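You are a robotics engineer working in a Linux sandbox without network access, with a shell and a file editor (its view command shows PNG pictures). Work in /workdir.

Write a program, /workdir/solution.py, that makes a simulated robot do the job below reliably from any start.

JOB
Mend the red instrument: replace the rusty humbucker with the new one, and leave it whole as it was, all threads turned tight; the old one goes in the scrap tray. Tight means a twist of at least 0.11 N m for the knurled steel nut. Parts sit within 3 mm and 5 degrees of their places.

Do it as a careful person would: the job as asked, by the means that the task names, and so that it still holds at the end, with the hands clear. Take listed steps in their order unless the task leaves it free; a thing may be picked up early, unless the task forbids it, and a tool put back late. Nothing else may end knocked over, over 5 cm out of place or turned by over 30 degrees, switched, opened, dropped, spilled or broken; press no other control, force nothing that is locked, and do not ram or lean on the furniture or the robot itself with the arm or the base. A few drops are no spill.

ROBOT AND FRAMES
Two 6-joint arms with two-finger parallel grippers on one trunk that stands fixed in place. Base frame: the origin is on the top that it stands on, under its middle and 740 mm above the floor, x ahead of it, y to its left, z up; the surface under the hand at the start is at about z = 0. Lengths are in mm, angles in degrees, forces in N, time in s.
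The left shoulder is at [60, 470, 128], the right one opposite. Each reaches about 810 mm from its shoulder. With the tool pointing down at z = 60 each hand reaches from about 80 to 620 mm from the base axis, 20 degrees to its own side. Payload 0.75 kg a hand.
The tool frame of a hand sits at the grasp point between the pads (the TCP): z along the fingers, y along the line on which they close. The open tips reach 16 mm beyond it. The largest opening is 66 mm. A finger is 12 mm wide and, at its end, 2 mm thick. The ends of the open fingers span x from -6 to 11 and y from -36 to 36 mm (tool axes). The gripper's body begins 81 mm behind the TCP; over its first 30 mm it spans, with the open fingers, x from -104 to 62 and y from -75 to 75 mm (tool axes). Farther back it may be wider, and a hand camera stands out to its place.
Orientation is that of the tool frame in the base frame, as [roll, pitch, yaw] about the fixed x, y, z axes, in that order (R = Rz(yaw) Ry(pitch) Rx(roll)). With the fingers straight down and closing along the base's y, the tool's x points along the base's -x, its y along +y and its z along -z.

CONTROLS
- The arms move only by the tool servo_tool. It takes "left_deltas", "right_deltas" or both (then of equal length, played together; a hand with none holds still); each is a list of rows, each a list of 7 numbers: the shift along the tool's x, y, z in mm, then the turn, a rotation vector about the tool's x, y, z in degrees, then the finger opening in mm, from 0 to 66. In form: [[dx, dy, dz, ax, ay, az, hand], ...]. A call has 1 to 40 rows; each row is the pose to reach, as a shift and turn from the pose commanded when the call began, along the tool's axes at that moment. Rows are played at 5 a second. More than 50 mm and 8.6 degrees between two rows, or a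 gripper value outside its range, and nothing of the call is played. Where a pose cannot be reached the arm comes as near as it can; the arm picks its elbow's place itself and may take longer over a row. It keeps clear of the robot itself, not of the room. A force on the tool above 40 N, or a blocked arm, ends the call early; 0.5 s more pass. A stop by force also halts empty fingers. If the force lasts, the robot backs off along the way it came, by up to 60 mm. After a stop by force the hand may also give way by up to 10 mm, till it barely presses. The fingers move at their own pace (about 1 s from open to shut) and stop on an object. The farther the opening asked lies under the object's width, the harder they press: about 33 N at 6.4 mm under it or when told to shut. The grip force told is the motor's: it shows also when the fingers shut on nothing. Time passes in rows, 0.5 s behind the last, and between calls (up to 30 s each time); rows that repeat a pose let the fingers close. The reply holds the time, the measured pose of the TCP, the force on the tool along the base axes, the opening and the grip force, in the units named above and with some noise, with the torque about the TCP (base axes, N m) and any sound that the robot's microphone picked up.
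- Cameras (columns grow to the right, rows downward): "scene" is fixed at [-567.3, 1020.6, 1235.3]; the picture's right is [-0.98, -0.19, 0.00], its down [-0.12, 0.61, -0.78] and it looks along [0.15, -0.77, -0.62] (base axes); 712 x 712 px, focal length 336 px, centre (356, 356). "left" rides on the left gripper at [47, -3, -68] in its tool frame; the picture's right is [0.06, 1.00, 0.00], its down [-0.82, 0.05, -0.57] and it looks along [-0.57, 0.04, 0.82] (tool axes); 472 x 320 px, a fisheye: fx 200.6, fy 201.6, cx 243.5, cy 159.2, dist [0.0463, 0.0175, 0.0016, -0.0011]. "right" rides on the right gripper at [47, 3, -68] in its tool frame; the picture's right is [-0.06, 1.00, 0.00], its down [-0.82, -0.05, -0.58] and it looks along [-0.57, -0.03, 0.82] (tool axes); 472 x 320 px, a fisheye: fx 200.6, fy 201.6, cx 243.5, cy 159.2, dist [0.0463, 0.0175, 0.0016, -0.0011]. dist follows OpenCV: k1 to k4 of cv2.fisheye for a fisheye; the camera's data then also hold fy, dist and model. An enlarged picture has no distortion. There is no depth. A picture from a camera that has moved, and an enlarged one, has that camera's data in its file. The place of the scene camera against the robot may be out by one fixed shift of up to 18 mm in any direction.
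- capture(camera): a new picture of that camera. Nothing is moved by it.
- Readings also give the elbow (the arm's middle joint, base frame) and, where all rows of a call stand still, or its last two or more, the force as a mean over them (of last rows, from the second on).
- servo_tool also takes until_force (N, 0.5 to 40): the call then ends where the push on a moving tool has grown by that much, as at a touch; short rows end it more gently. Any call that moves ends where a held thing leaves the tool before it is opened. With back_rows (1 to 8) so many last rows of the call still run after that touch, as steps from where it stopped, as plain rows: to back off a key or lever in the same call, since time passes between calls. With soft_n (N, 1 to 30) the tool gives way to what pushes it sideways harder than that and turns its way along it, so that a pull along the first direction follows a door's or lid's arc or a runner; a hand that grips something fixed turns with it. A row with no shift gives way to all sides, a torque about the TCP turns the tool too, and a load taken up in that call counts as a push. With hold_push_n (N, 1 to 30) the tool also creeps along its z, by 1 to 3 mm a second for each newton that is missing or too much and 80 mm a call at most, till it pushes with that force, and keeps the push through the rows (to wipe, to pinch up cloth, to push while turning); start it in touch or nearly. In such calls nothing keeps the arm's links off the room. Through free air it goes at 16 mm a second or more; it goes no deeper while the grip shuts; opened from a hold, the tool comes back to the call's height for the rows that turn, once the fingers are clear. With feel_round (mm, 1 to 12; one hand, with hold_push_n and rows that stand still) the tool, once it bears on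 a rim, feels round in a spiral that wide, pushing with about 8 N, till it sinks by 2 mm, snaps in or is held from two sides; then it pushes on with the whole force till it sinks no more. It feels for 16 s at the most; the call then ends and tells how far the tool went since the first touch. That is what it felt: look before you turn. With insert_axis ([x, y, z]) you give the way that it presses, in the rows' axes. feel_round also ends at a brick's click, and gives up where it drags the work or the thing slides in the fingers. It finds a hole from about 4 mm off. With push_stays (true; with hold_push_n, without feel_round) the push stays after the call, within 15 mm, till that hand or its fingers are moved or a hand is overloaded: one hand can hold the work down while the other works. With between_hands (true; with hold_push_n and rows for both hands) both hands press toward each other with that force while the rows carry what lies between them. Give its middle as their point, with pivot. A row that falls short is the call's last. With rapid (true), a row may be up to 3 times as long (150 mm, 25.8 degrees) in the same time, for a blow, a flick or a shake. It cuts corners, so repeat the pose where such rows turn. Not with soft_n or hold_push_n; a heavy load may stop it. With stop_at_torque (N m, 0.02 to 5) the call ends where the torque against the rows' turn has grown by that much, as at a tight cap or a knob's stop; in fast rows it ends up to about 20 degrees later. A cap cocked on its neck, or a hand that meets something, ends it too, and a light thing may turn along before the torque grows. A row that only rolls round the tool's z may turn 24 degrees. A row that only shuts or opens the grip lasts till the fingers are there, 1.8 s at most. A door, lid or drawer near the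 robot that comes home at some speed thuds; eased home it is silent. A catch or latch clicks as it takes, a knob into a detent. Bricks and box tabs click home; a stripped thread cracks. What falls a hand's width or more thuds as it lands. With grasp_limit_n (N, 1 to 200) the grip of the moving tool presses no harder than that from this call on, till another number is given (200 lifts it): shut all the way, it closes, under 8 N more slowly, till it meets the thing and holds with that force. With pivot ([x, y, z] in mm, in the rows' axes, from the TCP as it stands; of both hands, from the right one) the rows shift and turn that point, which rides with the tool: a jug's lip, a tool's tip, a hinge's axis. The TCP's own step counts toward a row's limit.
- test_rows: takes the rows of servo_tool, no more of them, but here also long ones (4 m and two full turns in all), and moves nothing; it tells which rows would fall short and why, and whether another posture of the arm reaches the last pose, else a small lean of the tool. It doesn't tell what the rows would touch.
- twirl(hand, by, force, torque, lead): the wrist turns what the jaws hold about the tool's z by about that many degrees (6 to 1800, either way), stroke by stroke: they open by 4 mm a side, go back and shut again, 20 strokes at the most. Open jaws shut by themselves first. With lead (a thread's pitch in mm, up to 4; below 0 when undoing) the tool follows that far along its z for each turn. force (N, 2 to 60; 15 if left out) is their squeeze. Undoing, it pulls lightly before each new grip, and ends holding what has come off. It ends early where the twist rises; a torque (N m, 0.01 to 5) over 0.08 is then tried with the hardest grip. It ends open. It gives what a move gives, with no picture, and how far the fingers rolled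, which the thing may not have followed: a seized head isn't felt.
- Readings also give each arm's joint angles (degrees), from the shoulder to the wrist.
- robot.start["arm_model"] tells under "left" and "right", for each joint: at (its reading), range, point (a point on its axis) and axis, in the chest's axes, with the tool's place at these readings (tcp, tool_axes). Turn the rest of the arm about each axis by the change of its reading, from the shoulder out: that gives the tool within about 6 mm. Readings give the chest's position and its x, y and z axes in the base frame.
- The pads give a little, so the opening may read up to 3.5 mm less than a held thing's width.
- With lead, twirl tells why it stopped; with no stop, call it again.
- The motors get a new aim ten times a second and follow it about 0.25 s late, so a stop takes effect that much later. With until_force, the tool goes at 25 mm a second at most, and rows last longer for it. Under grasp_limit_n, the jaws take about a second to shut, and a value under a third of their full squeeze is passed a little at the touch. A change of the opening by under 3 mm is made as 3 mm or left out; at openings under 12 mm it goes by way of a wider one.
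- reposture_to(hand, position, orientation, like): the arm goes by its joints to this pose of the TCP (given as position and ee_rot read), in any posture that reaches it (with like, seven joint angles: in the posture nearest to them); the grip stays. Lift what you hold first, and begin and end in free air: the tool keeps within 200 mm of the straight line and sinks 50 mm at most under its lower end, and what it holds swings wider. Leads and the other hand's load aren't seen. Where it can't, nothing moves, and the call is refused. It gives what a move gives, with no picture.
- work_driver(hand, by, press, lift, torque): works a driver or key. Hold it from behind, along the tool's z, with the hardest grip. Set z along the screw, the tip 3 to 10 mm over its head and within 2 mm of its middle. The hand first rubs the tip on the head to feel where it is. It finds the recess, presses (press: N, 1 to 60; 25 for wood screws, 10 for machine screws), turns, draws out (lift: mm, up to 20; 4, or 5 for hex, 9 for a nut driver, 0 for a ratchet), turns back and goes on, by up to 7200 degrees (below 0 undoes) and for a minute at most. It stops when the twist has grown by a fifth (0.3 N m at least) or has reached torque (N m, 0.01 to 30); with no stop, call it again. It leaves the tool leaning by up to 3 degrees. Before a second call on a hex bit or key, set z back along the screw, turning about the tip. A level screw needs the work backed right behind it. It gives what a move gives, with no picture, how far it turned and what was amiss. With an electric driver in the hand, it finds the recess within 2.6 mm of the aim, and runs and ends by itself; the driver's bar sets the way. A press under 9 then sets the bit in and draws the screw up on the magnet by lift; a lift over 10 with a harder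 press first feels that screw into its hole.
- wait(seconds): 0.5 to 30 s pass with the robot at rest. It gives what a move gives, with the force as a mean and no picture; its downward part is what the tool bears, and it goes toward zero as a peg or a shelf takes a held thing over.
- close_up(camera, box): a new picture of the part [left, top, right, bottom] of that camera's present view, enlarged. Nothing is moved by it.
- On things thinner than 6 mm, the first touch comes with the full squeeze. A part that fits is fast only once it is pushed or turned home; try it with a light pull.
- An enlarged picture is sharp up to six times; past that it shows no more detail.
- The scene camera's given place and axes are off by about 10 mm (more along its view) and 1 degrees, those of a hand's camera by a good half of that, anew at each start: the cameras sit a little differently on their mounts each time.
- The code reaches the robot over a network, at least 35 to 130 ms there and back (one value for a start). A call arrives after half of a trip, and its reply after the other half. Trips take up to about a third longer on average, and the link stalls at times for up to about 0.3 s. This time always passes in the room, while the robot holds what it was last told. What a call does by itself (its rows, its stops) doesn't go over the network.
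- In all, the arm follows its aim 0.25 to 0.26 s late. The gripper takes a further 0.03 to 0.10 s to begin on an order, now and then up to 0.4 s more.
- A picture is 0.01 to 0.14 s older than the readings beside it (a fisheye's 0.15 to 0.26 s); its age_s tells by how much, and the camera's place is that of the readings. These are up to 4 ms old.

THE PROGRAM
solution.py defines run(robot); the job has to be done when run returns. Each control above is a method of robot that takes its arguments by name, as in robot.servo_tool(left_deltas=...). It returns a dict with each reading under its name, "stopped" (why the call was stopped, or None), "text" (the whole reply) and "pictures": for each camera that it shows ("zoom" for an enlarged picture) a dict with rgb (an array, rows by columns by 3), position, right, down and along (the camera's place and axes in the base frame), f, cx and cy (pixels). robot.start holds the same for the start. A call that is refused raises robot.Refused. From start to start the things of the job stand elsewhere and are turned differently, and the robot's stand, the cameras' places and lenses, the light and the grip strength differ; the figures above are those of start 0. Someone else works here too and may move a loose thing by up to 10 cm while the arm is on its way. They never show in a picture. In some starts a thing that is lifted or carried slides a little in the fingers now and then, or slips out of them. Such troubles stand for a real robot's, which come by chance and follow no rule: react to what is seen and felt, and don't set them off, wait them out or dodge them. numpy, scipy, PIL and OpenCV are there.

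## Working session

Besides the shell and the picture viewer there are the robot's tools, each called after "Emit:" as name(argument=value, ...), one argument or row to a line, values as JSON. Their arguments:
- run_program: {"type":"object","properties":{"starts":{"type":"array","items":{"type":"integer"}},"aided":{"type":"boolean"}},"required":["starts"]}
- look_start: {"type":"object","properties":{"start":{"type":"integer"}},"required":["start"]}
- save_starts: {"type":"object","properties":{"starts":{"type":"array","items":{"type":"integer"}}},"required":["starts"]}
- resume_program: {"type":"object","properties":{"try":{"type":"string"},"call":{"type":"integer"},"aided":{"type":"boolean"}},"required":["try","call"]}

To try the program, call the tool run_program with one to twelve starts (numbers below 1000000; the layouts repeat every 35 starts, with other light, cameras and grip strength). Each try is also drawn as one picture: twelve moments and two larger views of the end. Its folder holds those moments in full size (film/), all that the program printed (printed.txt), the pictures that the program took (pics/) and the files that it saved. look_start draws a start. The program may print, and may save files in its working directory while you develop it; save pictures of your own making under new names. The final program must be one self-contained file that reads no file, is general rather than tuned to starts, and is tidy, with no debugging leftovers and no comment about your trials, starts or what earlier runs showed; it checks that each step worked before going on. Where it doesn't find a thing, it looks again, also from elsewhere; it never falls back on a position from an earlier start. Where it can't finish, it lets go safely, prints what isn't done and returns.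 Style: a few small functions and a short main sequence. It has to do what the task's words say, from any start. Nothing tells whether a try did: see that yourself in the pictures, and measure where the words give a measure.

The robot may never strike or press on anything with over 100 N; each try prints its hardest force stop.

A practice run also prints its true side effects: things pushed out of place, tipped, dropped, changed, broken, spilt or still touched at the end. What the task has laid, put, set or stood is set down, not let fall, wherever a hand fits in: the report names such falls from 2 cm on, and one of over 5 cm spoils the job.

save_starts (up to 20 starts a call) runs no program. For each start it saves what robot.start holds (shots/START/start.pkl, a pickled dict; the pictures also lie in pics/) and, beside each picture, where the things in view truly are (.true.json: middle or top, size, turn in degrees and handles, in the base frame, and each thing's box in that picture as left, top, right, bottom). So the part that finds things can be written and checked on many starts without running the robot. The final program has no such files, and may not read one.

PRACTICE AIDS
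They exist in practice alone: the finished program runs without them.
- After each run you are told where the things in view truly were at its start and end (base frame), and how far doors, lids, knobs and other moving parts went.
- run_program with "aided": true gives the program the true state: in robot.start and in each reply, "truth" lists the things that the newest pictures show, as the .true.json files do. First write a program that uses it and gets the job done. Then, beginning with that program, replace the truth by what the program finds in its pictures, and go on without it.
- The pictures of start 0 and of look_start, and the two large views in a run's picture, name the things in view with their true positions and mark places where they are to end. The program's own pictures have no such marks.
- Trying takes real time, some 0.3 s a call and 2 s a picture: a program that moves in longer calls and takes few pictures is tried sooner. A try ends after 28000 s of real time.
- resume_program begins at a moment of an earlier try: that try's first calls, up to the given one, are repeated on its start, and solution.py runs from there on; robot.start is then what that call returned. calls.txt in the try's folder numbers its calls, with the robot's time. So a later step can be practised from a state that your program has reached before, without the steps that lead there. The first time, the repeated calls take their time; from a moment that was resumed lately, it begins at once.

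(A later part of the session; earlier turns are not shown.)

```bash
cd /workdir && cp solution_095.py solution.py && wc -l dev/*.py && cat dev/a_geo.py && cat q45.py && cat q42.py
```

```text
   388 dev/a_geo.py
   367 dev/b_hand.py
   247 dev/b_hand_old.py
   215 dev/c_model.py
    26 dev/c_model_old.py
   150 dev/d_find.py
   668 dev/e_job.py
    40 dev/t1.py
    59 dev/t10.py
   115 dev/t11.py
    27 dev/t12.py
    39 dev/t2.py
    77 dev/t3.py
   115 dev/t4.py
   153 dev/t5.py
    13 dev/t6.py
    34 dev/t7.py
    44 dev/t8.py
    42 dev/t9.py
    65 dev/x0.py
   146 dev/z_debug.py
  3030 total
"""Replace the rusty humbucker of the red guitar body with the new one.

The arms' readings are off by millimetres and degrees, so every fine step is
aimed by fitting known outlines (fingers, plate, body, parts) to hand-camera
pictures. Poses are 4x4 matrices; lengths are mm and angles degrees.
"""
from contextlib import suppress
from dataclasses import dataclass, replace
from itertools import product
from typing import NamedTuple

import cv2
import numpy as np
from numpy.linalg import inv, norm
from scipy.ndimage import gaussian_filter1d
from scipy.spatial.transform import Rotation


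class Failed(Exception):
    """A step that could not be completed."""


class Lost(Failed):
    """A loose part is not where it should be, or has left the fingers."""


class Blocked(Failed):
    """A hand has met something on its way."""


# ---------------------------------------------------------------- geometry

def pose(R=np.eye(3), p=(0, 0, 0)):
    M = np.eye(4)
    M[:3, :3], M[:3, 3] = R, p
    return M


def shift(x=0.0, y=0.0, z=0.0):
    return pose(p=(x, y, z))


def spin(x=0.0, y=0.0, z=0.0):
    return pose(Rotation.from_rotvec((x, y, z), degrees=True).as_matrix())


def rotvec(M):
    return Rotation.from_matrix(M[:3, :3]).as_rotvec(degrees=True)


def apply(M, X):
    return np.asarray(X, float) @ M[:3, :3].T + M[:3, 3]


def unit(v):
    return v / (norm(v, axis=-1, keepdims=True) + 1e-12)


def nudge(x, pivot):
    """The motion that turns by x[3:] about pivot and then shifts by x[:3]."""
    return shift(*(pivot + x[:3])) @ spin(*x[3:]) @ shift(*-pivot)


def offset(A, B):
    """Shift and turn, along the common frame's axes, that lead from pose A to pose B."""
    return np.r_[B[:3, 3] - A[:3, 3], rotvec(B @ inv(A))]


def moved(A, x):
    return nudge(np.asarray(x, float), A[:3, 3]) @ A


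def heading(M):
    return np.degrees(np.arctan2(M[1, 1], M[0, 1])) - 90


def swing(a, b):
    """The least turn that takes direction a to direction b, as a rotation vector."""
    axis = np.cross(a, b)
    return unit(axis + 1e-6 * np.cross(a, (1, 0, 0))) * np.degrees(np.arctan2(norm(axis), np.dot(a, b)))


def slant(M):
    """How far a pose is from standing upright, lying on its side or lying upside down."""
    return abs(wrap(norm(swing(M[:3, 2], (0, 0, 1))), 90))


def wrap(angle, period=360):
    return (angle + period / 2) % period - period / 2


def ramp(v, zero, one):
    return np.clip((v - zero) / (one - zero), 0, 1)


def down(point, yaw=0.0):
    """Tool pose with the fingers straight down; at yaw 0 the camera looks along +x."""
    return shift(*point) @ spin(z=yaw) @ spin(y=180)


# ---------------------------------------------------------------- fitting outlines to pictures

def camera_pose(pic):
    axes = np.c_[pic["right"], pic["down"], pic["along"]]
    return pose(Rotation.from_matrix(axes).as_matrix(), pic["position"])


def pixels(lens, v):
    """Where points, given in the camera's frame, lie in its picture."""
    if "dist" not in lens:
        return v[..., :2] / np.maximum(v[..., 2:], 1) * lens["f"] + (lens["cx"], lens["cy"])
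    angle = np.arctan2(norm(v[..., :2], axis=-1), v[..., 2])[..., None]
    bent = angle * np.polyval([*lens["dist"][::-1], 1], angle ** 2)
    return unit(v[..., :2]) * bent * (lens["f"], lens["fy"]) + (lens["cx"], lens["cy"])


class View:
    """A picture with the pose of its camera and a mask of what the hand hides."""

    def __init__(self, pic, camera):
        self.lens, self.camera = pic, camera
        self.rgb = pic["rgb"].astype(np.float32)
        self.hidden = np.zeros(self.rgb.shape[:2], np.uint8)

    def project(self, X):
        return pixels(self.lens, apply(inv(self.camera), X))

    def hide(self, X, margin=4):
        hull = cv2.convexHull(self.project(X).clip(-9999, 9999).astype(np.int32))
        cv2.fillConvexPoly(self.hidden, hull, 1)
        cv2.polylines(self.hidden, [hull], True, 1, 2 * margin)

    def shows(self, X):
        uv = self.project(X)
        inside = ((uv > 3) & (uv < np.array(self.hidden.shape[::-1]) - 4)).all(-1)
        inside &= apply(inv(self.camera), X)[..., 2] > 20
        u, v = np.moveaxis(np.where(inside[..., None], uv, 0).astype(int), -1, 0)
        return inside & (self.hidden[v, u] == 0)

    def colours(self, X):
        """Colours at a 2-D array of points; black where they are not shown."""
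        rgb = cv2.remap(self.rgb, self.project(X).astype(np.float32), None, cv2.INTER_LINEAR)
        return rgb * self.shows(X)[..., None]


def colour_steps(rgb, uv, normal, reach, tone):
    """Offsets and weights of the four likeliest edges along each normal."""
    step = 0.5 if reach < 10 else 1.0
    s = np.arange(-reach - 4, reach + 4.01, step)
    line = (uv[:, None] + normal[:, None] * s[:, None]).astype(np.float32)
    side = (normal[:, None, ::-1] * (1, -1)).astype(np.float32)
    profile = sum(cv2.remap(rgb, line + k * side, None, cv2.INTER_LINEAR, borderMode=cv2.BORDER_REPLICATE)
                  for k in (-1, 0, 1)) / 3
    slope = norm(gaussian_filter1d(profile, 0.8 / step, axis=1, order=1), axis=2) / step
    m = int(3 / step)
    a, b, c = slope[:, m - 1:-m - 1], slope[:, m:-m], slope[:, m + 1:1 - m]
    weight = ((b > a) & (b >= c)) * ramp(b, 2, 8) * tone(profile[:, :-2 * m], profile[:, 2 * m:])
    place = s[m:-m] + step * np.clip(0.5 * (a - c) / np.minimum(a - 2 * b + c, -1e-6), -0.5, 0.5)
    best = np.argsort(-weight * (1 + b / 200), 1)[:, :4]
    return np.take_along_axis(place, best, 1), np.take_along_axis(weight, best, 1)


def measure(views, model, M, pivot, reach):
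    """Edges near the model's outline, and how they move with the model's pose."""
    found = [(np.zeros((0, 6)), np.zeros((0, 4)), np.zeros((0, 4)))]
    for view in views:
        for X, along, tone in model(apply(inv(M), view.camera[:3, 3]), view):
            X, along = apply(M, X), along @ M[:3, :3].T
            shown = view.shows(X)
            if not shown.any():
                continue
            X, along = X[shown], along[shown]
            v, uv = apply(inv(view.camera), X), view.project(X)
            normal = unit(view.project(X + 0.05 * along) - uv)[:, ::-1] * (-1, 1)
            g = np.c_[normal, -(normal * v[:, :2]).sum(1) / v[:, 2]] * view.lens["f"] / v[:, 2:]
            g = g @ view.camera[:3, :3].T
            found.append((np.c_[g, np.radians(np.cross(X - pivot, g))],
                          *colour_steps(view.rgb, uv, normal, reach, tone)))
    return [np.concatenate(part) for part in zip(*found)]


class Match(NamedTuple):
    """A fitted pose, the share of the visible outline that lies on edges, and that outline's points."""
    pose: np.ndarray
    share: float = 0.0
    count: int = 0

    @property
    def evidence(self):
        """How far it stands out from a match by chance."""
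        return (self.share - 0.45) * np.sqrt(self.count)


def fit(views, model, M, pivot, sigma, reach, least=30):
    """Adjust the model's pose M until its outline lies on the pictures' edges.

    model(eye, view) lists edges as (points, directions, tone), with the inside
    on their left; sigma is the doubt about M (shift, turn about pivot) and reach
    the first search range in pixels.
    """
    pivot, total = np.asarray(pivot, float), np.zeros(6)
    prior = np.diag(1 / np.square(sigma))
    rng = np.random.default_rng(0)
    for reach in [r for r in (80, 50, 25, 12, 5) if r <= reach] + [2]:
        J, place, weight = measure(views, model, nudge(total, pivot) @ M, pivot + total[:3], reach)
        if len(J) < least:
            return Match(M)
        spread = inv(prior + J.T @ J / len(J) / (reach / 4) ** 2)
        x = rng.multivariate_normal(np.zeros(6), spread, 40 if reach > 2 else 1)
        x[0] = 0
        for width in np.geomspace(reach / 4, max(reach / 10, 0.4), 10):
            miss = place - (x @ J.T)[..., None]
            share = weight * np.exp(-0.5 * (miss / width) ** 2)
            support = share.sum(2) + 0.05
            share /= support[..., None] * (3 * width) ** 2
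            pull = (share * miss).sum(2) @ J - (total + x) @ prior
            x += np.linalg.solve((J.T * share.sum(2)[:, None]) @ J + prior, pull[..., None])[..., 0]
        best = np.argmax(np.log(support).sum(1) / 9 - 0.5 * ((total + x) ** 2 @ prior).sum(1))
        total += x[best]
    close = abs(miss[best]) < np.maximum(1.2, 0.2 * norm(J[:, :3], axis=1, keepdims=True))
    return Match(nudge(total, pivot) @ M, (close & (weight > 0.2)).any(1).mean(), len(J))


def polyline(P, spacing, closed=True, trim=0.0):
    """Sample points and directions along a line through the points P."""
    P = np.asarray(P, float)
    X, along = [], []
    for a, b in zip(P, np.roll(P, -1, 0) if closed else P[1:]):
        d, length = unit(b - a), norm(b - a) - 2 * trim
        n = max(round(length / spacing), 1)
        X += [a + d * (trim + length * (k + 0.5) / n) for k in range(n)]
        along += [d] * n
    return np.array(X), np.array(along)


def at_height(P, z):
    return np.c_[P, np.full(len(P), z)]


def circle(centre, radius, n=36):
    a = np.linspace(0, 2 * np.pi, n, endpoint=False)
    return centre + radius * np.c_[np.cos(a), np.sin(a), 0 * a], np.c_[-np.sin(a), np.cos(a), 0 * a]


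def around(M, radius):
    """Eight poses in a level ring round the pose M."""
    return [shift(*step) @ M for step in circle(0, radius, 8)[0]]


def rectangle(x0, x1, y0, y1, z=0.0, spacing=2.0, trim=2.0):
    return polyline(at_height([(x0, y0), (x1, y0), (x1, y1), (x0, y1)], z), spacing, trim=trim)


def prism(rim, low, high, eye):
    """The silhouette of an upright prism as it is seen from above."""
    X, along = rim
    return np.c_[X[:, :2], np.where(np.cross(along, eye - X)[:, 2] < 0, low, high)], along


def facing(rim, eye):
    """The sides of an outline that face the eye."""
    X, along = rim
    keep = np.cross(along, unit(eye - X))[:, 2] < -0.1
    return X[keep], along[keep]


def in_sight(line, eye, corners):
    """The part of a line that a box does not hide from the eye."""
    X, along = line
    t = (np.array([corners.min(0), corners.max(0)])[:, None] - X) / (eye - X + 1e-9)
    keep = np.maximum(t.min(0).max(1), 0) > t.max(0).min(1)
    return X[keep], along[keep]


def silhouette(points, eye, spacing=1.1):
    """The outline of a convex body as the eye sees it."""
    rays = points - eye
    ahead = unit(rays.mean(0))
    right = unit(np.cross(ahead, (0.1, 0.2, 1)))
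    flat = rays @ np.c_[right, np.cross(right, ahead)] * norm(rays.mean(0)) / (rays @ ahead)[:, None]
    ring = cv2.convexHull(flat.astype(np.float32), returnPoints=False)[:, 0]
    ring = np.r_[ring, ring[0]]
    run = np.cumsum(norm(np.diff(flat[ring], axis=0, prepend=flat[ring[:1]]), axis=1))
    steps = np.interp(np.arange(spacing / 2, run[-1], spacing), run, range(len(ring)))
    a, b = points[ring[steps.astype(int)]], points[ring[steps.astype(int) + 1]]
    return a + (b - a) * (steps % 1)[:, None], unit(b - a)


def lathed(profile, n=48):
    """Points on a body of revolution with this profile of (radius, height)."""
    return np.concatenate([circle((0, 0, z), radius, n)[0] for radius, z in profile])


def box(x, y, z):
    return np.array([(a, b, c) for a in x for b in y for c in z], float)


# Tones: how well the colours inside and outside of an edge suit it.

def dark_tone(a, b):
    return ramp(a.max(-1), 95, 65) * ramp(b.max(-1) - a.max(-1), 8, 30)


def creamy(c):
    r, g, b = np.moveaxis(c + 1, -1, 0)
    return ramp(g / r, 0.8, 0.88) * ramp(g, 60, 90) * ramp(g / b, 0.9, 0.96)


def reddish(c):
    return ramp(c[..., 0] / (c[..., 1:].max(-1) + 8), 1.25, 1.7)


def yellowish(c):
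    r, g, b = np.moveaxis(c + 1, -1, 0)
    return ramp(b / g, 0.62, 0.45) * ramp(g / r, 0.55, 0.65)


def brownish(c):
    r, g, b = np.moveaxis(cv2.blur(c, (3, 3)) + 1, -1, 0)
    return ramp(abs(r / g - 1.55), 0.5, 0.38) * ramp(abs(g / b - 1.4), 0.38, 0.28) * ramp(g, 170, 140)


def blackish(c):
    return ramp(c.max(-1), 140, 110) * ramp(c.max(-1) / (c.min(-1) + 5), 1.7, 1.4)


def greyish(c):
    return ramp(c[..., 0] / (c[..., 1:].min(-1) + 8), 1.5, 1.2)


def oddness(rgb, reach):
    """How much each colour of a map differs from nearly all those so many cells away, unless it is the body's red."""
    tone = np.log(cv2.blur(rgb, (3, 3)) + 20)
    steps = circle(0, reach, 16)[0][:, :2].round().astype(int)
    gaps = np.sort([norm(tone - np.roll(tone, step, (0, 1)), axis=-1) for step in steps], 0)
    return ramp(gaps[1], 0.05, 0.33) * ramp(rgb[..., 0] / (rgb[..., 1:].max(-1) + 8), 2.1, 1.7)


def small_spot(rgb):
    return oddness(rgb, 13)


def black_spot(rgb):
    return oddness(rgb, 30) * blackish(rgb)


def yellow_tone(a, b):
    return ramp(yellowish(a) - yellowish(b), 0.1, 0.5)


def brass_tone(a, b):
    return yellowish(a) * ramp(a[..., 0] - b[..., 0], 5, 25)


def cream_tone(a, b):
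    return creamy(a) * (0.3 + 0.7 * ramp(a[..., 1] - b[..., 1], 10, 40))


def silver_tone(a, b):
    return light_tone(a, b) * ramp(a[..., 1] / (a[..., 0] + 1), 0.8, 0.9)


def mirrored_red_tone(a, b):
    return reddish(b) * ramp(a[..., 0] / (b[..., 0] + 1), 0.7, 0.5)


def steel_tone(a, b):
    return np.maximum(greyish(a), mirrored_red_tone(a, b))


def dark_steel_tone(a, b):
    return np.maximum(greyish(a) * shade_tone(a, b), mirrored_red_tone(a, b))


def on_red_tone(a, b):
    return np.maximum(ramp(reddish(b) - reddish(a), 0.2, 0.6), 0.5 * ramp(b.min(-1) - a.max(-1), 20, 60))


def light_tone(a, b):
    return ramp(a[..., 1] - b[..., 1], 8, 30)


def shade_tone(a, b):
    return light_tone(b, a)


def any_tone(a, b):
    return np.ones(a.shape[:-1])
"""shares of logged fits under synthetic casts"""
exec(open('/workdir/rp.py').read().split("if __name__")[0])
from multiprocessing import Pool
import glob,os
exec(sys.argv[1])
CASTS=[(0,0,0),(.17,-.1,0),(.22,-.14,0),(-.17,.1,0),(.12,.12,0),(-.12,-.12,0),(.17,-.1,.22),(-.17,.1,-.25)]
def share(v,model,M):
    J,place,weight=measure([v],model,M,M[:3,3],2)
    if len(J)<30: return np.nan
    close=abs(place)<np.maximum(1.2,.2*norm(J[:,:3],axis=1,keepdims=True))
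    return (close&(weight>.2)).any(1).mean()
def job(run):
    L=pickle.load(open(f'{run}/log.pkl','rb'));R=[];n={}
    for i,l in enumerate(L):
        if l['fits'] and len(l['fits'])<3 and l['fits'][-1]['share']>.62:
            f=l['fits'][-1];key=(f['name'],l['side']);n[key]=n.get(key,0)+1
            if f['name']=='fingers_model' or n[key]>6 and n[key]%8:continue
            v=View(dict(l['pic'],rgb=cv2.imdecode(l['pic']['rgb'],1)),f['camera']);v.hidden=np.unpackbits(l['fits'][0]['hidden'])[:v.hidden.size].reshape(v.hidden.shape);raw=v.rgb;S=[]
            for r,b,g in CASTS:
                v.rgb=(raw*np.exp(np.array([r,0,b])+g)).clip(0,255).astype(np.float32);S.append(share(v,globals()[f['name']],f['M']))
            R.append((key,S))
    return R
runs=[r for p in('083','086') for r in sorted(glob.glob(f'runs/{p}_start*')) if os.path.exists(r+'/log.pkl') and os.path.getsize(r+'/log.pkl')<2e8][:16]
R=sum(Pool(2).map(job,runs,1),[])
print(CASTS)
for key in sorted({r[0] for r in R}):
    a=np.array([r[1] for r in R if r[0]==key]);print(key,len(a),'med',np.nanmedian(a,0),'p10',np.nanpercentile(a,10,axis=0))
exec(open('/workdir/rp.py').read().split("if __name__")[0])
S=pickle.load(open('q41.pkl','rb'))
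exec(sys.argv[1])
def views(d):
    out=[]
    for k in d['V'][:2]:
        v=View(dict(k['pic'],rgb=cv2.imdecode(k['pic']['rgb'],1)),k['camera']);v.hidden=np.unpackbits(k['hidden'])[:v.hidden.size].reshape(v.hidden.shape);out.append(v)
    return out
R=[]
for s,d in S.items():
    G=d['G'] if d['G'] is not None else shift(366,-13,0)
    V=views(d);rgb=top_view(V,PLATE_TOP)
    col=lambda P,z:np.median(V[0].colours(apply(G,at_height(P,z))[None])[0],0)
    plate=col([(-60,0),(-60,-20),(-70,30),(-110,50),(-65,-30)],52);mat=col([(-200,0),(-190,60),(-180,100),(-220,40),(-170,30)],0);red=col([(-100,-120),(-80,-140),(-70,-100)],50)
    P=list(likely_places(rgb,replace(COVER,likeness=globals().get('like',COVER.likeness)),1,4))
    e=[(norm((M-G)[:2,3]),abs(wrap(heading(M)-heading(G)))) for M in P]
    R.append((s,plate,mat,red,np.array(e).round()))
    if s=='236':cv2.imwrite('m.png',np.vstack([rgb[...,::-1],np.dstack([255*globals().get('like',COVER.likeness)(rgb)]*3)]))
for r in sorted(R,key=lambda r:-r[2][1]/r[2][2])[:8]+sorted(R,key=lambda r:r[1][1])[:4]:print(r[0],r[1].round(),r[2].round(),r[3].round(),r[4][:3].tolist())
a=np.array([r[4][0] for r in R]);print(len(R),np.percentile(a,[50,90,99,100],axis=0).T.tolist(),[(r[0],r[4][:2].tolist()) for r in R if r[4][0,0]>22 or r[4][0,1]>10])
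print('g/r plate',np.percentile([r[1][1]/r[1][0] for r in R],[0,5,50,100]),'g/b',np.percentile([r[1][1]/r[1][2] for r in R],[0,5,50,100]),'plate/mat',np.percentile([r[1][1]/r[2][1] for r in R],[0,5,50,100]))
```

```bash
cd /workdir && cat dev/c_model.py && cat dev/d_find.py
```

```text
# ---------------------------------------------------------------- shapes of the instrument and its parts
# The instrument's frame has its origin on the bench under the humbucker, x toward
# the thumb rest and y toward the neck pocket. A loose part's origin is under its middle.

BODY_TOP, PLATE_TOP, BUSH_TOP, KNOB_SEAT, SHAFT_TOP = 50.0, 52.0, 61.0, 62.0, 73.2
PLATE = at_height([
    (94.0, -25.0), (94.9, -21.0), (94.4, -9.2), (91.9, 12.4), (89.5, 24.1), (87.2, 27.5), (80.0, 31.0),
    (66.7, 34.9), (55.1, 37.3), (45.3, 37.9), (-13.9, 38.1), (-37.5, 40.2), (-44.5, 44.1), (-52.8, 60.0),
    (-60.9, 86.4), (-66.9, 101.0), (-71.1, 105.1), (-80.9, 105.5), (-96.4, 102.8), (-107.6, 99.2),
    (-111.8, 95.2), (-117.2, 80.4), (-122.8, 59.4), (-126.3, 44.0), (-127.4, 34.3), (-127.4, 14.5),
    (-126.6, -15.0), (-125.6, -30.8), (-124.0, -36.5), (-119.5, -40.4), (-110.2, -43.7), (-100.4, -45.4),
    (-88.6, -45.8), (15.9, -46.2), (55.4, -45.6), (67.1, -44.5), (78.2, -40.0), (88.9, -31.2)], PLATE_TOP)
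BODY = at_height([
    (-75, 139), (-104, 122), (-122, 94), (-131, 38), (-130, -44), (-145, -94), (-150, -150), (-144, -186),
    (-122, -230), (-102, -244), (54, -244), (100, -220), (131, -190), (138, -130), (130, -14), (120, 14),
    (96, 34), (14, 50), (9, 99), (-31, 108)], BODY_TOP)
POSTS = np.array([(-89.0, 78.0), (-96.0, 28.0), (-100.0, -20.0)])
SHAFTS = [circle((*post, SHAFT_TOP), 5, 8)[0] for post in POSTS]
FITTINGS = [rectangle(*sides, 66, trim=0)[0] for sides in (
    (-43, -23, -274, -228), (-127, -85, -77, -57), (85, 132, -112, -92),         # clamps
    (-40, 40, -178, -138), (-44, 44, -120, -74))]                                # bridge and its pickup
TRAY_WALLS = [apply(spin(z=turn), box((62, 65), (-65, 65), (30,))[[0, 2, 3, 1]]) for turn in (0, 90, 180, 270)]
CAVITY = rectangle(-43.35, 43.35, -19.6, 19.4, BODY_TOP)
PICKUP_SEAT = shift(z=36)
PICKUP_RIM = rectangle(-34.8, 34.8, -18.8, 18.8, trim=5)
POLE_PITCH = 10.19
POLES = [circle((POLE_PITCH * (k - 2.5), y, 26.64), 2.56, 12) for k in range(6) for y in (-9.19, 9.19)]
POLES = [np.concatenate(part) for part in zip(*POLES)]
PICKUP_CASE = box((-35, 35), (-19, 19), (0, 26))
ROUNDED_CASE = np.concatenate([circle(corner, 4, 16)[0] for corner in box((-31, 31), (-15, 15), (0, 26))])
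EARS = [box((35 * end, 43 * end), (-6.3, 6.3), (0, 12)) for end in (-1, 1)]
PICKUP_HULL = np.concatenate([PICKUP_CASE, *EARS])
NUT_HULL = lathed([(8.22, 0), (8.56, 0.34), (8.56, 7.66), (8.22, 8)])
KNOB_HULL = lathed([(10.35, 0), (10.13, 14.5), (8, 15.9), (5.5, 17), (3, 17.7)])
NUT_KNURL = lathed([(8.5, z) for z in (2, 4, 6)], 40)
KNOB_KNURL = lathed([(10.15, z) for z in (2, 5, 8, 11)], 60)
PLATE_RIM = polyline(PLATE, 2.0)
WINDOW = rectangle(-36.1, 36.1, -20.05, 20.05, PLATE_TOP, trim=4)
REST_FOOT = rectangle(61.3, 71, -29, 24, PLATE_TOP, trim=4)


def plate_edges(eye):
    """The plate's rim, where the thumb rest does not hide it, and the foot of the thumb rest."""
    return [(*in_sight(PLATE_RIM, eye, box((59, 73), (-30, 25), (52, 67))), cream_tone),
            (*facing(REST_FOOT, eye), shade_tone)]


def plate_model(eye, view):
    return plate_edges(eye) + [(*circle((*post, PLATE_TOP), 5.23, 24), shade_tone) for post in POSTS]


def body_model(eye, view):
    """Bridge pickup, bridge and neck pocket."""
    return [(*rectangle(-34.1, 34.5, -115.4, -78.2, 60.3), silver_tone),
            (*rectangle(-39.9, 39.6, -177.5, -138.2, 53.3), silver_tone),
            (*polyline(at_height([(-30.1, 100), (-30.1, 46.6), (10, 46.6)], BODY_TOP), 2, False, 2), on_red_tone)]


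def posts_model(eye, view):
    return [(*circle((*POSTS[2], BUSH_TOP), 2.95, 16), shade_tone),
            *[(*circle((*post, SHAFT_TOP), 2, 16), any_tone) for post in POSTS[:2]]]


def closed_model(eye, view):
    return body_model(eye, view) + plate_edges(eye) + [(*facing(WINDOW, eye), shade_tone)]


def open_model(eye, view):
    return body_model(eye, view) + posts_model(eye, view) + [(*CAVITY, any_tone)]


def pickup_model(eye, pole_tone, colour):
    """The poles and the far rim, or, where these are turned away, the outlines of the case and its brass ears."""
    if unit(eye - (0, 0, 26))[2] < 0.25:
        case = in_sight(silhouette(ROUNDED_CASE, eye, 2.2), eye, EARS[int(eye[0] > 0)])
        axis = 1 + abs(eye[1:]).argmax()
        faces = [ear[(ear - ear.mean(0))[:, axis] * eye[axis] > 0] for ear in EARS]
        return [(*case, lambda inside, _: colour(inside)),
                *[(*in_sight(silhouette(face, eye), eye, PICKUP_CASE), brass_tone) for face in faces]]
    X, along = prism(PICKUP_RIM, 0, 25.9, eye)
    return [(*POLES, pole_tone), (X[X[:, 2] > 0], along[X[:, 2] > 0], any_tone)]


def new_model(eye, view):
    return pickup_model(eye, light_tone, blackish)


def rusty_model(eye, view):
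    return pickup_model(eye, shade_tone, brownish)


def nut_model(eye, view):
    """The outline, the bore and the near rim; from the side, where the steel shines, also the knurl."""
    face, sight = (0, 0, 8 * (eye[2] > 4)), unit(eye - (0, 0, 4))
    sideways = abs(sight[2]) < 0.6
    knurl = NUT_KNURL[(NUT_KNURL[:, :2] @ sight[:2] > 5.5) & sideways]
    return [(*silhouette(NUT_HULL, eye), steel_tone if sideways else dark_steel_tone),
            (knurl, 0 * knurl + (0, 0, 1), steel_tone),
            (*circle(face, 5.0, 36 * (abs(unit(eye - face)[2]) > 0.2)), any_tone),
            (*facing(circle(face, 8.22, 48), eye), any_tone)]


def knob_model(eye, view):
    """The outline and the near rim; from the side also the knurl, and from below the bore."""
    sight = unit(eye - (0, 0, 9))
    rims = [rim for rim, shown in (((10.13, 14.5), sight[2] > -0.3), ((10.3, 12.4), abs(sight[2]) < 0.6),
                                   ((10.35, 0), sight[2] < -0.15)) if shown]
    knurl = KNOB_KNURL[(KNOB_KNURL[:, :2] @ sight[:2] > 7) & (abs(sight[2]) < 0.5)]
    return [(*silhouette(KNOB_HULL, eye), any_tone), (knurl, 0 * knurl + (0, 0, 1), any_tone),
            (*circle((0, 0, 0), 3.5, 36 * (sight[2] < -0.25)), any_tone),
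            *[(*facing(circle((0, 0, z), radius, 60), eye), any_tone) for radius, z in rims]]


def tray_model(eye, view):
    X, along = prism(rectangle(-65, 65, -65, 65, spacing=3, trim=12), 0, 30, eye)
    return [(X, along, yellow_tone)]


@dataclass(eq=False)
class Part:
    """A loose part: how it looks, how it is held, and where it was seen last."""
    name: str
    model: object                   # its edges, for fitting
    hull: np.ndarray                # points that enclose it
    likeness: object                # how much each place of a map looks like it
    turns: tuple                    # the turns about the upright that leave it looking the same
    tilts: tuple = ()               # how it may lie after a fall: (tilt, so many ways round)
    width: float = 0.0              # the opening that reads when it is held
    grasp: np.ndarray = None        # the tool's pose on it
    slide: float = 0.0              # how far along it the fingers may also take it
    other_grasps: tuple = ()        # for when it has fallen over
    share: float = 0.6              # so much of its outline must be seen
    slack: float = 4.5              # so far above its seat it may seem to be when it is in
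    seat: np.ndarray = None         # its place on the instrument
    pose: np.ndarray = None
    leads: tuple = ()               # the poses that earlier searches took it to have

    @property
    def round(self):
        return len(self.turns) > 4

    @property
    def top(self):
        return self.hull[:, 2].max()

    @property
    def middle(self):
        return (self.hull.min(0) + self.hull.max(0)) / 2

    @property
    def footprint(self):
        points = self.hull[:, :2].astype(np.float32)
        return cv2.convexHull(points)[:, 0] if np.ptp(self.hull[:, 2]) else points

    def span(self, grasp):
        """The opening that reads when it is held by this grasp."""
        return self.top - 0.6 if self.other_grasps and abs(grasp[2, 1]) > 0.7 else self.width

    def laid(self, M, place):
        """Its pose, turned as M is, with its middle over the place and its lowest point at that height."""
        low = np.r_[apply(M, self.middle)[:2], apply(M, self.hull)[:, 2].min()]
        return shift(*(place - low)) @ M

    def settled(self, M):
        """Its pose once it has tipped from M onto the nearest face."""
        tilt = swing(M[:3, 2], (0, 0, 1))
        place = np.r_[apply(M, self.middle)[:2], apply(M, self.hull)[:, 2].min()]
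        return self.laid(spin(*unit(tilt) * wrap(norm(tilt), 90)) @ M, place)

    def grounded(self, M, eye):
        """The pose M, drawn toward the eye until it is not under the bench: one picture tells distance poorly."""
        sight, sunk = eye - M[:3, 3], max(-apply(M, self.hull)[:, 2].min(), 0)
        return shift(*sight * sunk / sight[2]) @ M

    def turned_over(self, M):
        """Its pose with the two ends of its widest part swapped."""
        radii = norm(self.hull[:, :2], axis=1)
        return M @ shift(z=self.hull[radii > 0.9 * radii.max(), 2].max()) @ spin(x=180)

    def distance(self, A, B):
        """How far apart two of its poses lie on the map."""
        return norm((apply(A, self.middle) - apply(B, self.middle))[:2])

    def fit(self, view, M, sigma, reach):
        """Its match near M in a view; a row of poles may have been matched one off."""
        best = fit([view], self.model, M, apply(M, self.middle), sigma, reach)
        for x in (POLE_PITCH, -POLE_PITCH) if self.slide else ():
            while 0.4 < best.share < 0.9:
                M = best.pose @ shift(x=x)
                other = fit([view], self.model, M, apply(M, self.middle), (1, 1, 2, 2, 2, 1), 12)
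                if other.share < best.share + 0.03:
                    break
                best = other
        return best

    def outline(self):
        """The outline of its top, as it lies."""
        points = apply(self.pose, self.hull)
        return at_height(cv2.convexHull(points[:, :2].astype(np.float32))[:, 0], points[:, 2].max())


ANY_TURN = tuple(range(-180, 180, 30))
NEW = Part("new humbucker", new_model, PICKUP_HULL, black_spot, (0, 180), ((25, 8), (90, 4), (180, 1)),
           37.4, down((0, 0, 17.5 + TIP)), 24,
           [shift(z=13) @ spin(x=roll) @ down((0, 0, depth + TIP)) for roll, depth in ((90, 8), (179, 2))])
RUSTY = replace(NEW, name="rusty humbucker", model=rusty_model, likeness=brownish)
NUT = Part("nut", nut_model, NUT_HULL, small_spot, ANY_TURN, ((25, 8), (90, 16)),
           16.0, down((0, 0, 2 + TIP)), share=0.5, slack=2.2)
KNOB = Part("knob", knob_model, KNOB_HULL, small_spot, ANY_TURN, ((25, 8), (90, 24), (180, 1)),
            20.0, down((0, 0, 4 + TIP)))
TRAY = Part("scrap tray", tray_model, box((-65, 65), (-65, 65), (0, 30)), yellowish, (0, 90, 180, 270))
THUMB_REST = shift(65.5, 4, 56.5) @ spin(x=-30) @ down((0, 0, TIP), -90)
COVER = Part("scratch plate", plate_model, PLATE, creamy, (0,), ((12, 8),), 11.2, THUMB_REST)


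# ---------------------------------------------------------------- finding things on the bench

CELL = 2.0                          # of the map of the bench within the arms' reach
GRID = np.stack(np.meshgrid(np.arange(0, 680, CELL), np.arange(-600, 600, CELL), indexing="ij"), -1)


def cells(points):
    return np.round((np.asarray(points)[..., :2] - GRID[0, 0]) / CELL).astype(np.int32)[..., ::-1]


def at(chart, points):
    """What a map holds at these points."""
    return chart[tuple(np.clip(cells(points)[..., ::-1], 0, np.array(chart.shape) - 1).T)]


def covered(outlines):
    """The map's cells that lie inside of these outlines."""
    mask = np.zeros(GRID.shape[:2], np.uint8)
    for outline in outlines:
        cv2.fillPoly(mask, [cells(outline)], 1)
    return mask > 0


def widened(mask, by):
    return cv2.dilate(mask.astype(np.uint8), np.ones((2 * by + 1,) * 2)) > 0


def shadow(points, eye):
    """The map's cells that a convex thing hides from the eye."""
    flat = eye + (points - eye) * eye[2] / (eye[2] - points[:, 2:])
    return covered([cv2.convexHull(flat[:, :2].astype(np.float32))[:, 0]])


def clearings(bare, radius, cost, most):
    """Places that are bare for this radius round them, the cheapest first."""
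    free = (cv2.distanceTransform(bare.astype(np.uint8), cv2.DIST_L2, 5) * CELL > radius) & (cost < most)
    places = []
    while free.any():
        places.append(GRID[free][cost[free].argmin()])
        free &= norm(GRID - places[-1], axis=-1) > 20
    return places


def relief(height):
    return np.dstack([GRID, np.broadcast_to(height, GRID.shape[:2])])


def top_view(views, height):
    """The pictures as one map, with what they show taken to lie at this height; black where unseen."""
    X = relief(height)
    rgb = np.zeros(X.shape, np.float32)
    for view in views:
        rgb = np.where(rgb.any(-1, keepdims=True), rgb, view.colours(X))
    return rgb


def likely_places(rgb, part, allowed, count):
    """Where, and how turned, the part's footprint stands out most from its surroundings."""
    seen = rgb.any(-1).astype(np.float32)
    half = int(norm(part.footprint, axis=1).max() / CELL) + 8
    likeness = part.likeness(rgb).astype(np.float32) * seen
    yaws = [0] if part.round else np.arange(0, 360 / len(part.turns), 10)
    scores = []
    for yaw in yaws:
        inside = np.zeros((2 * half + 1,) * 2, np.float32)
        outline = apply(spin(z=yaw), at_height(part.footprint, 0))[:, 1::-1] / CELL + half
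        cv2.fillPoly(inside, [np.round(16 * outline).astype(np.int32)], 1, shift=4)
        ring = cv2.dilate(inside, np.ones((11, 11))) - cv2.dilate(inside, np.ones((3, 3)))
        (a, shown), (b, around) = [[cv2.filter2D(m, -1, k / k.sum(), borderType=cv2.BORDER_CONSTANT)
                                    for m in (likeness, seen)] for k in (inside, ring)]
        scores.append((a / (shown + 0.01) - b / (around + 0.01)) * ramp(shown, 0.4, 0.9) * (around > 0.3))
    best, score = np.argmax(scores, 0), np.max(scores, 0) * allowed
    for _ in range(count):
        cell = np.unravel_index(score.argmax(), score.shape)
        if score[cell] < 0.05:
            return
        yield shift(*GRID[cell]) @ spin(z=yaws[best[cell]])
        score[norm(GRID - GRID[cell], axis=-1) < 0.7 * half * CELL] = 0


def lookouts(hand, near):
    """Poses from which the hand's camera sees the bench round a point, then farther off."""
    side = 1 if hand.side == "left" else -1
    for dx, dy, lean in ((0, 0, 15), (0, 20, -32), (70, -40, 25), (0, -130, 0), (0, 130, -10),
                         (0, -130, -32), (90, 130, 25)):
        x, y = np.clip(near[0], 250, 310) + dx, side * np.clip(side * near[1] + dy, 80, 420)
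        lookout = down((x, y, 200)) @ spin(y=-lean)
        if hand.solve(hand.reading_for(lookout), margin=12) is not None:
            yield lookout


def clearance(points, obstacles):
    """How far the points stay from upright obstacles, each given by the outline of its top."""
    room = np.inf
    for outline in obstacles:
        polygon = outline[:, :2].astype(np.float32)
        for x, y, _ in points[points[:, 2] < outline[0, 2] + 1]:
            room = min(room, -cv2.pointPolygonTest(polygon, (x, y), True))
    return room


def postures(part, M, floor):
    """The ways that a part may have come to rest near M: upright, aslant, on its side, upside down."""
    tilts = [way for tilt, count in part.tilts if part.pose is not None for way in circle(0, tilt, count)[0]]
    place = np.r_[apply(M, part.middle)[:2], floor]
    ways = [part.laid(spin(z=heading(M)) @ spin(*tilt), place) for tilt in [(0, 0, 0), *tilts]]
    return ways + around(ways[0], 14)


def lean_of(M):
    """The turn that would point the tool straight down."""
    return swing(M[:3, 2], (0, 0, -1))


def headroom(M, gap):
    """How far the tool could sink from pose M before its fingers or its body come too near to the bench."""
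    shape = hand_shape(gap)
    return (apply(M, shape)[:, 2] - np.interp(TIP - shape[:, 2], (0, 80), (1.5, 9))).min()


def grasps(part, floor):
    """Ways to take a part as it lies: (awkwardness, its pose as turned, the tool's pose)."""
    pinch = np.array([0, 0, TIP - 3])
    slides = np.unique(np.linspace(-part.slide, part.slide, 5))
    rolls = (0, 11, -11, 22, -22) if part.slide else (0,)
    for (rank, grasp), turn, slide, pitch, roll in product(enumerate([part.grasp, *part.other_grasps]), part.turns,
                                                           slides, range(-180, 180, 15), rolls):
        lying = part.pose @ spin(z=turn)
        goal = lying @ shift(x=slide) @ grasp @ nudge(np.r_[0, 0, 0, roll, 0, 0], pinch)
        goal = goal @ nudge(np.r_[0, 0, 0, 0, pitch, 0], pinch)
        lean = norm(lean_of(goal))
        if lean < 52 and (lift := max(0, floor - headroom(goal, part.width + 12))) < 7:
            unusual = rank + (abs(slide) + abs(pitch + 7)) / 12 + abs(roll) / 4
            yield unusual + lean / 40 + abs(wrap(heading(goal))) / 200, lying, shift(z=lift) @ goal


def righted(part, grasp):
    """The postures in which this grasp can set a part down so that it does not tip back, the most upright first;
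    each with the tool's pose for taking it on from there."""
    lean, ways = lean_of(grasp), []
    for tilt in (0, 20, 35, 90, 105, 180) if part.round else (0, 20, 35, 47, 122):
        if (-40 if tilt in (90, 180) else -15) < norm(lean) - tilt < (58 if part.round else 62):
            posture = part.laid(spin(*unit(lean) * tilt), np.zeros(3))
            stalled = tilt > max(50, norm(lean) - 20)                   # then the next grasp has to lean
            onward = nudge(np.r_[0, 0, 0, unit(lean) * 35 * stalled], part.middle) @ part.grasp
            ways.append((headroom(posture @ grasp, part.span(grasp) + 11), posture, onward))
    need = min(-1, max(way[0] for way in ways))
    return [way[1:] for way in ways if way[0] >= need]
```

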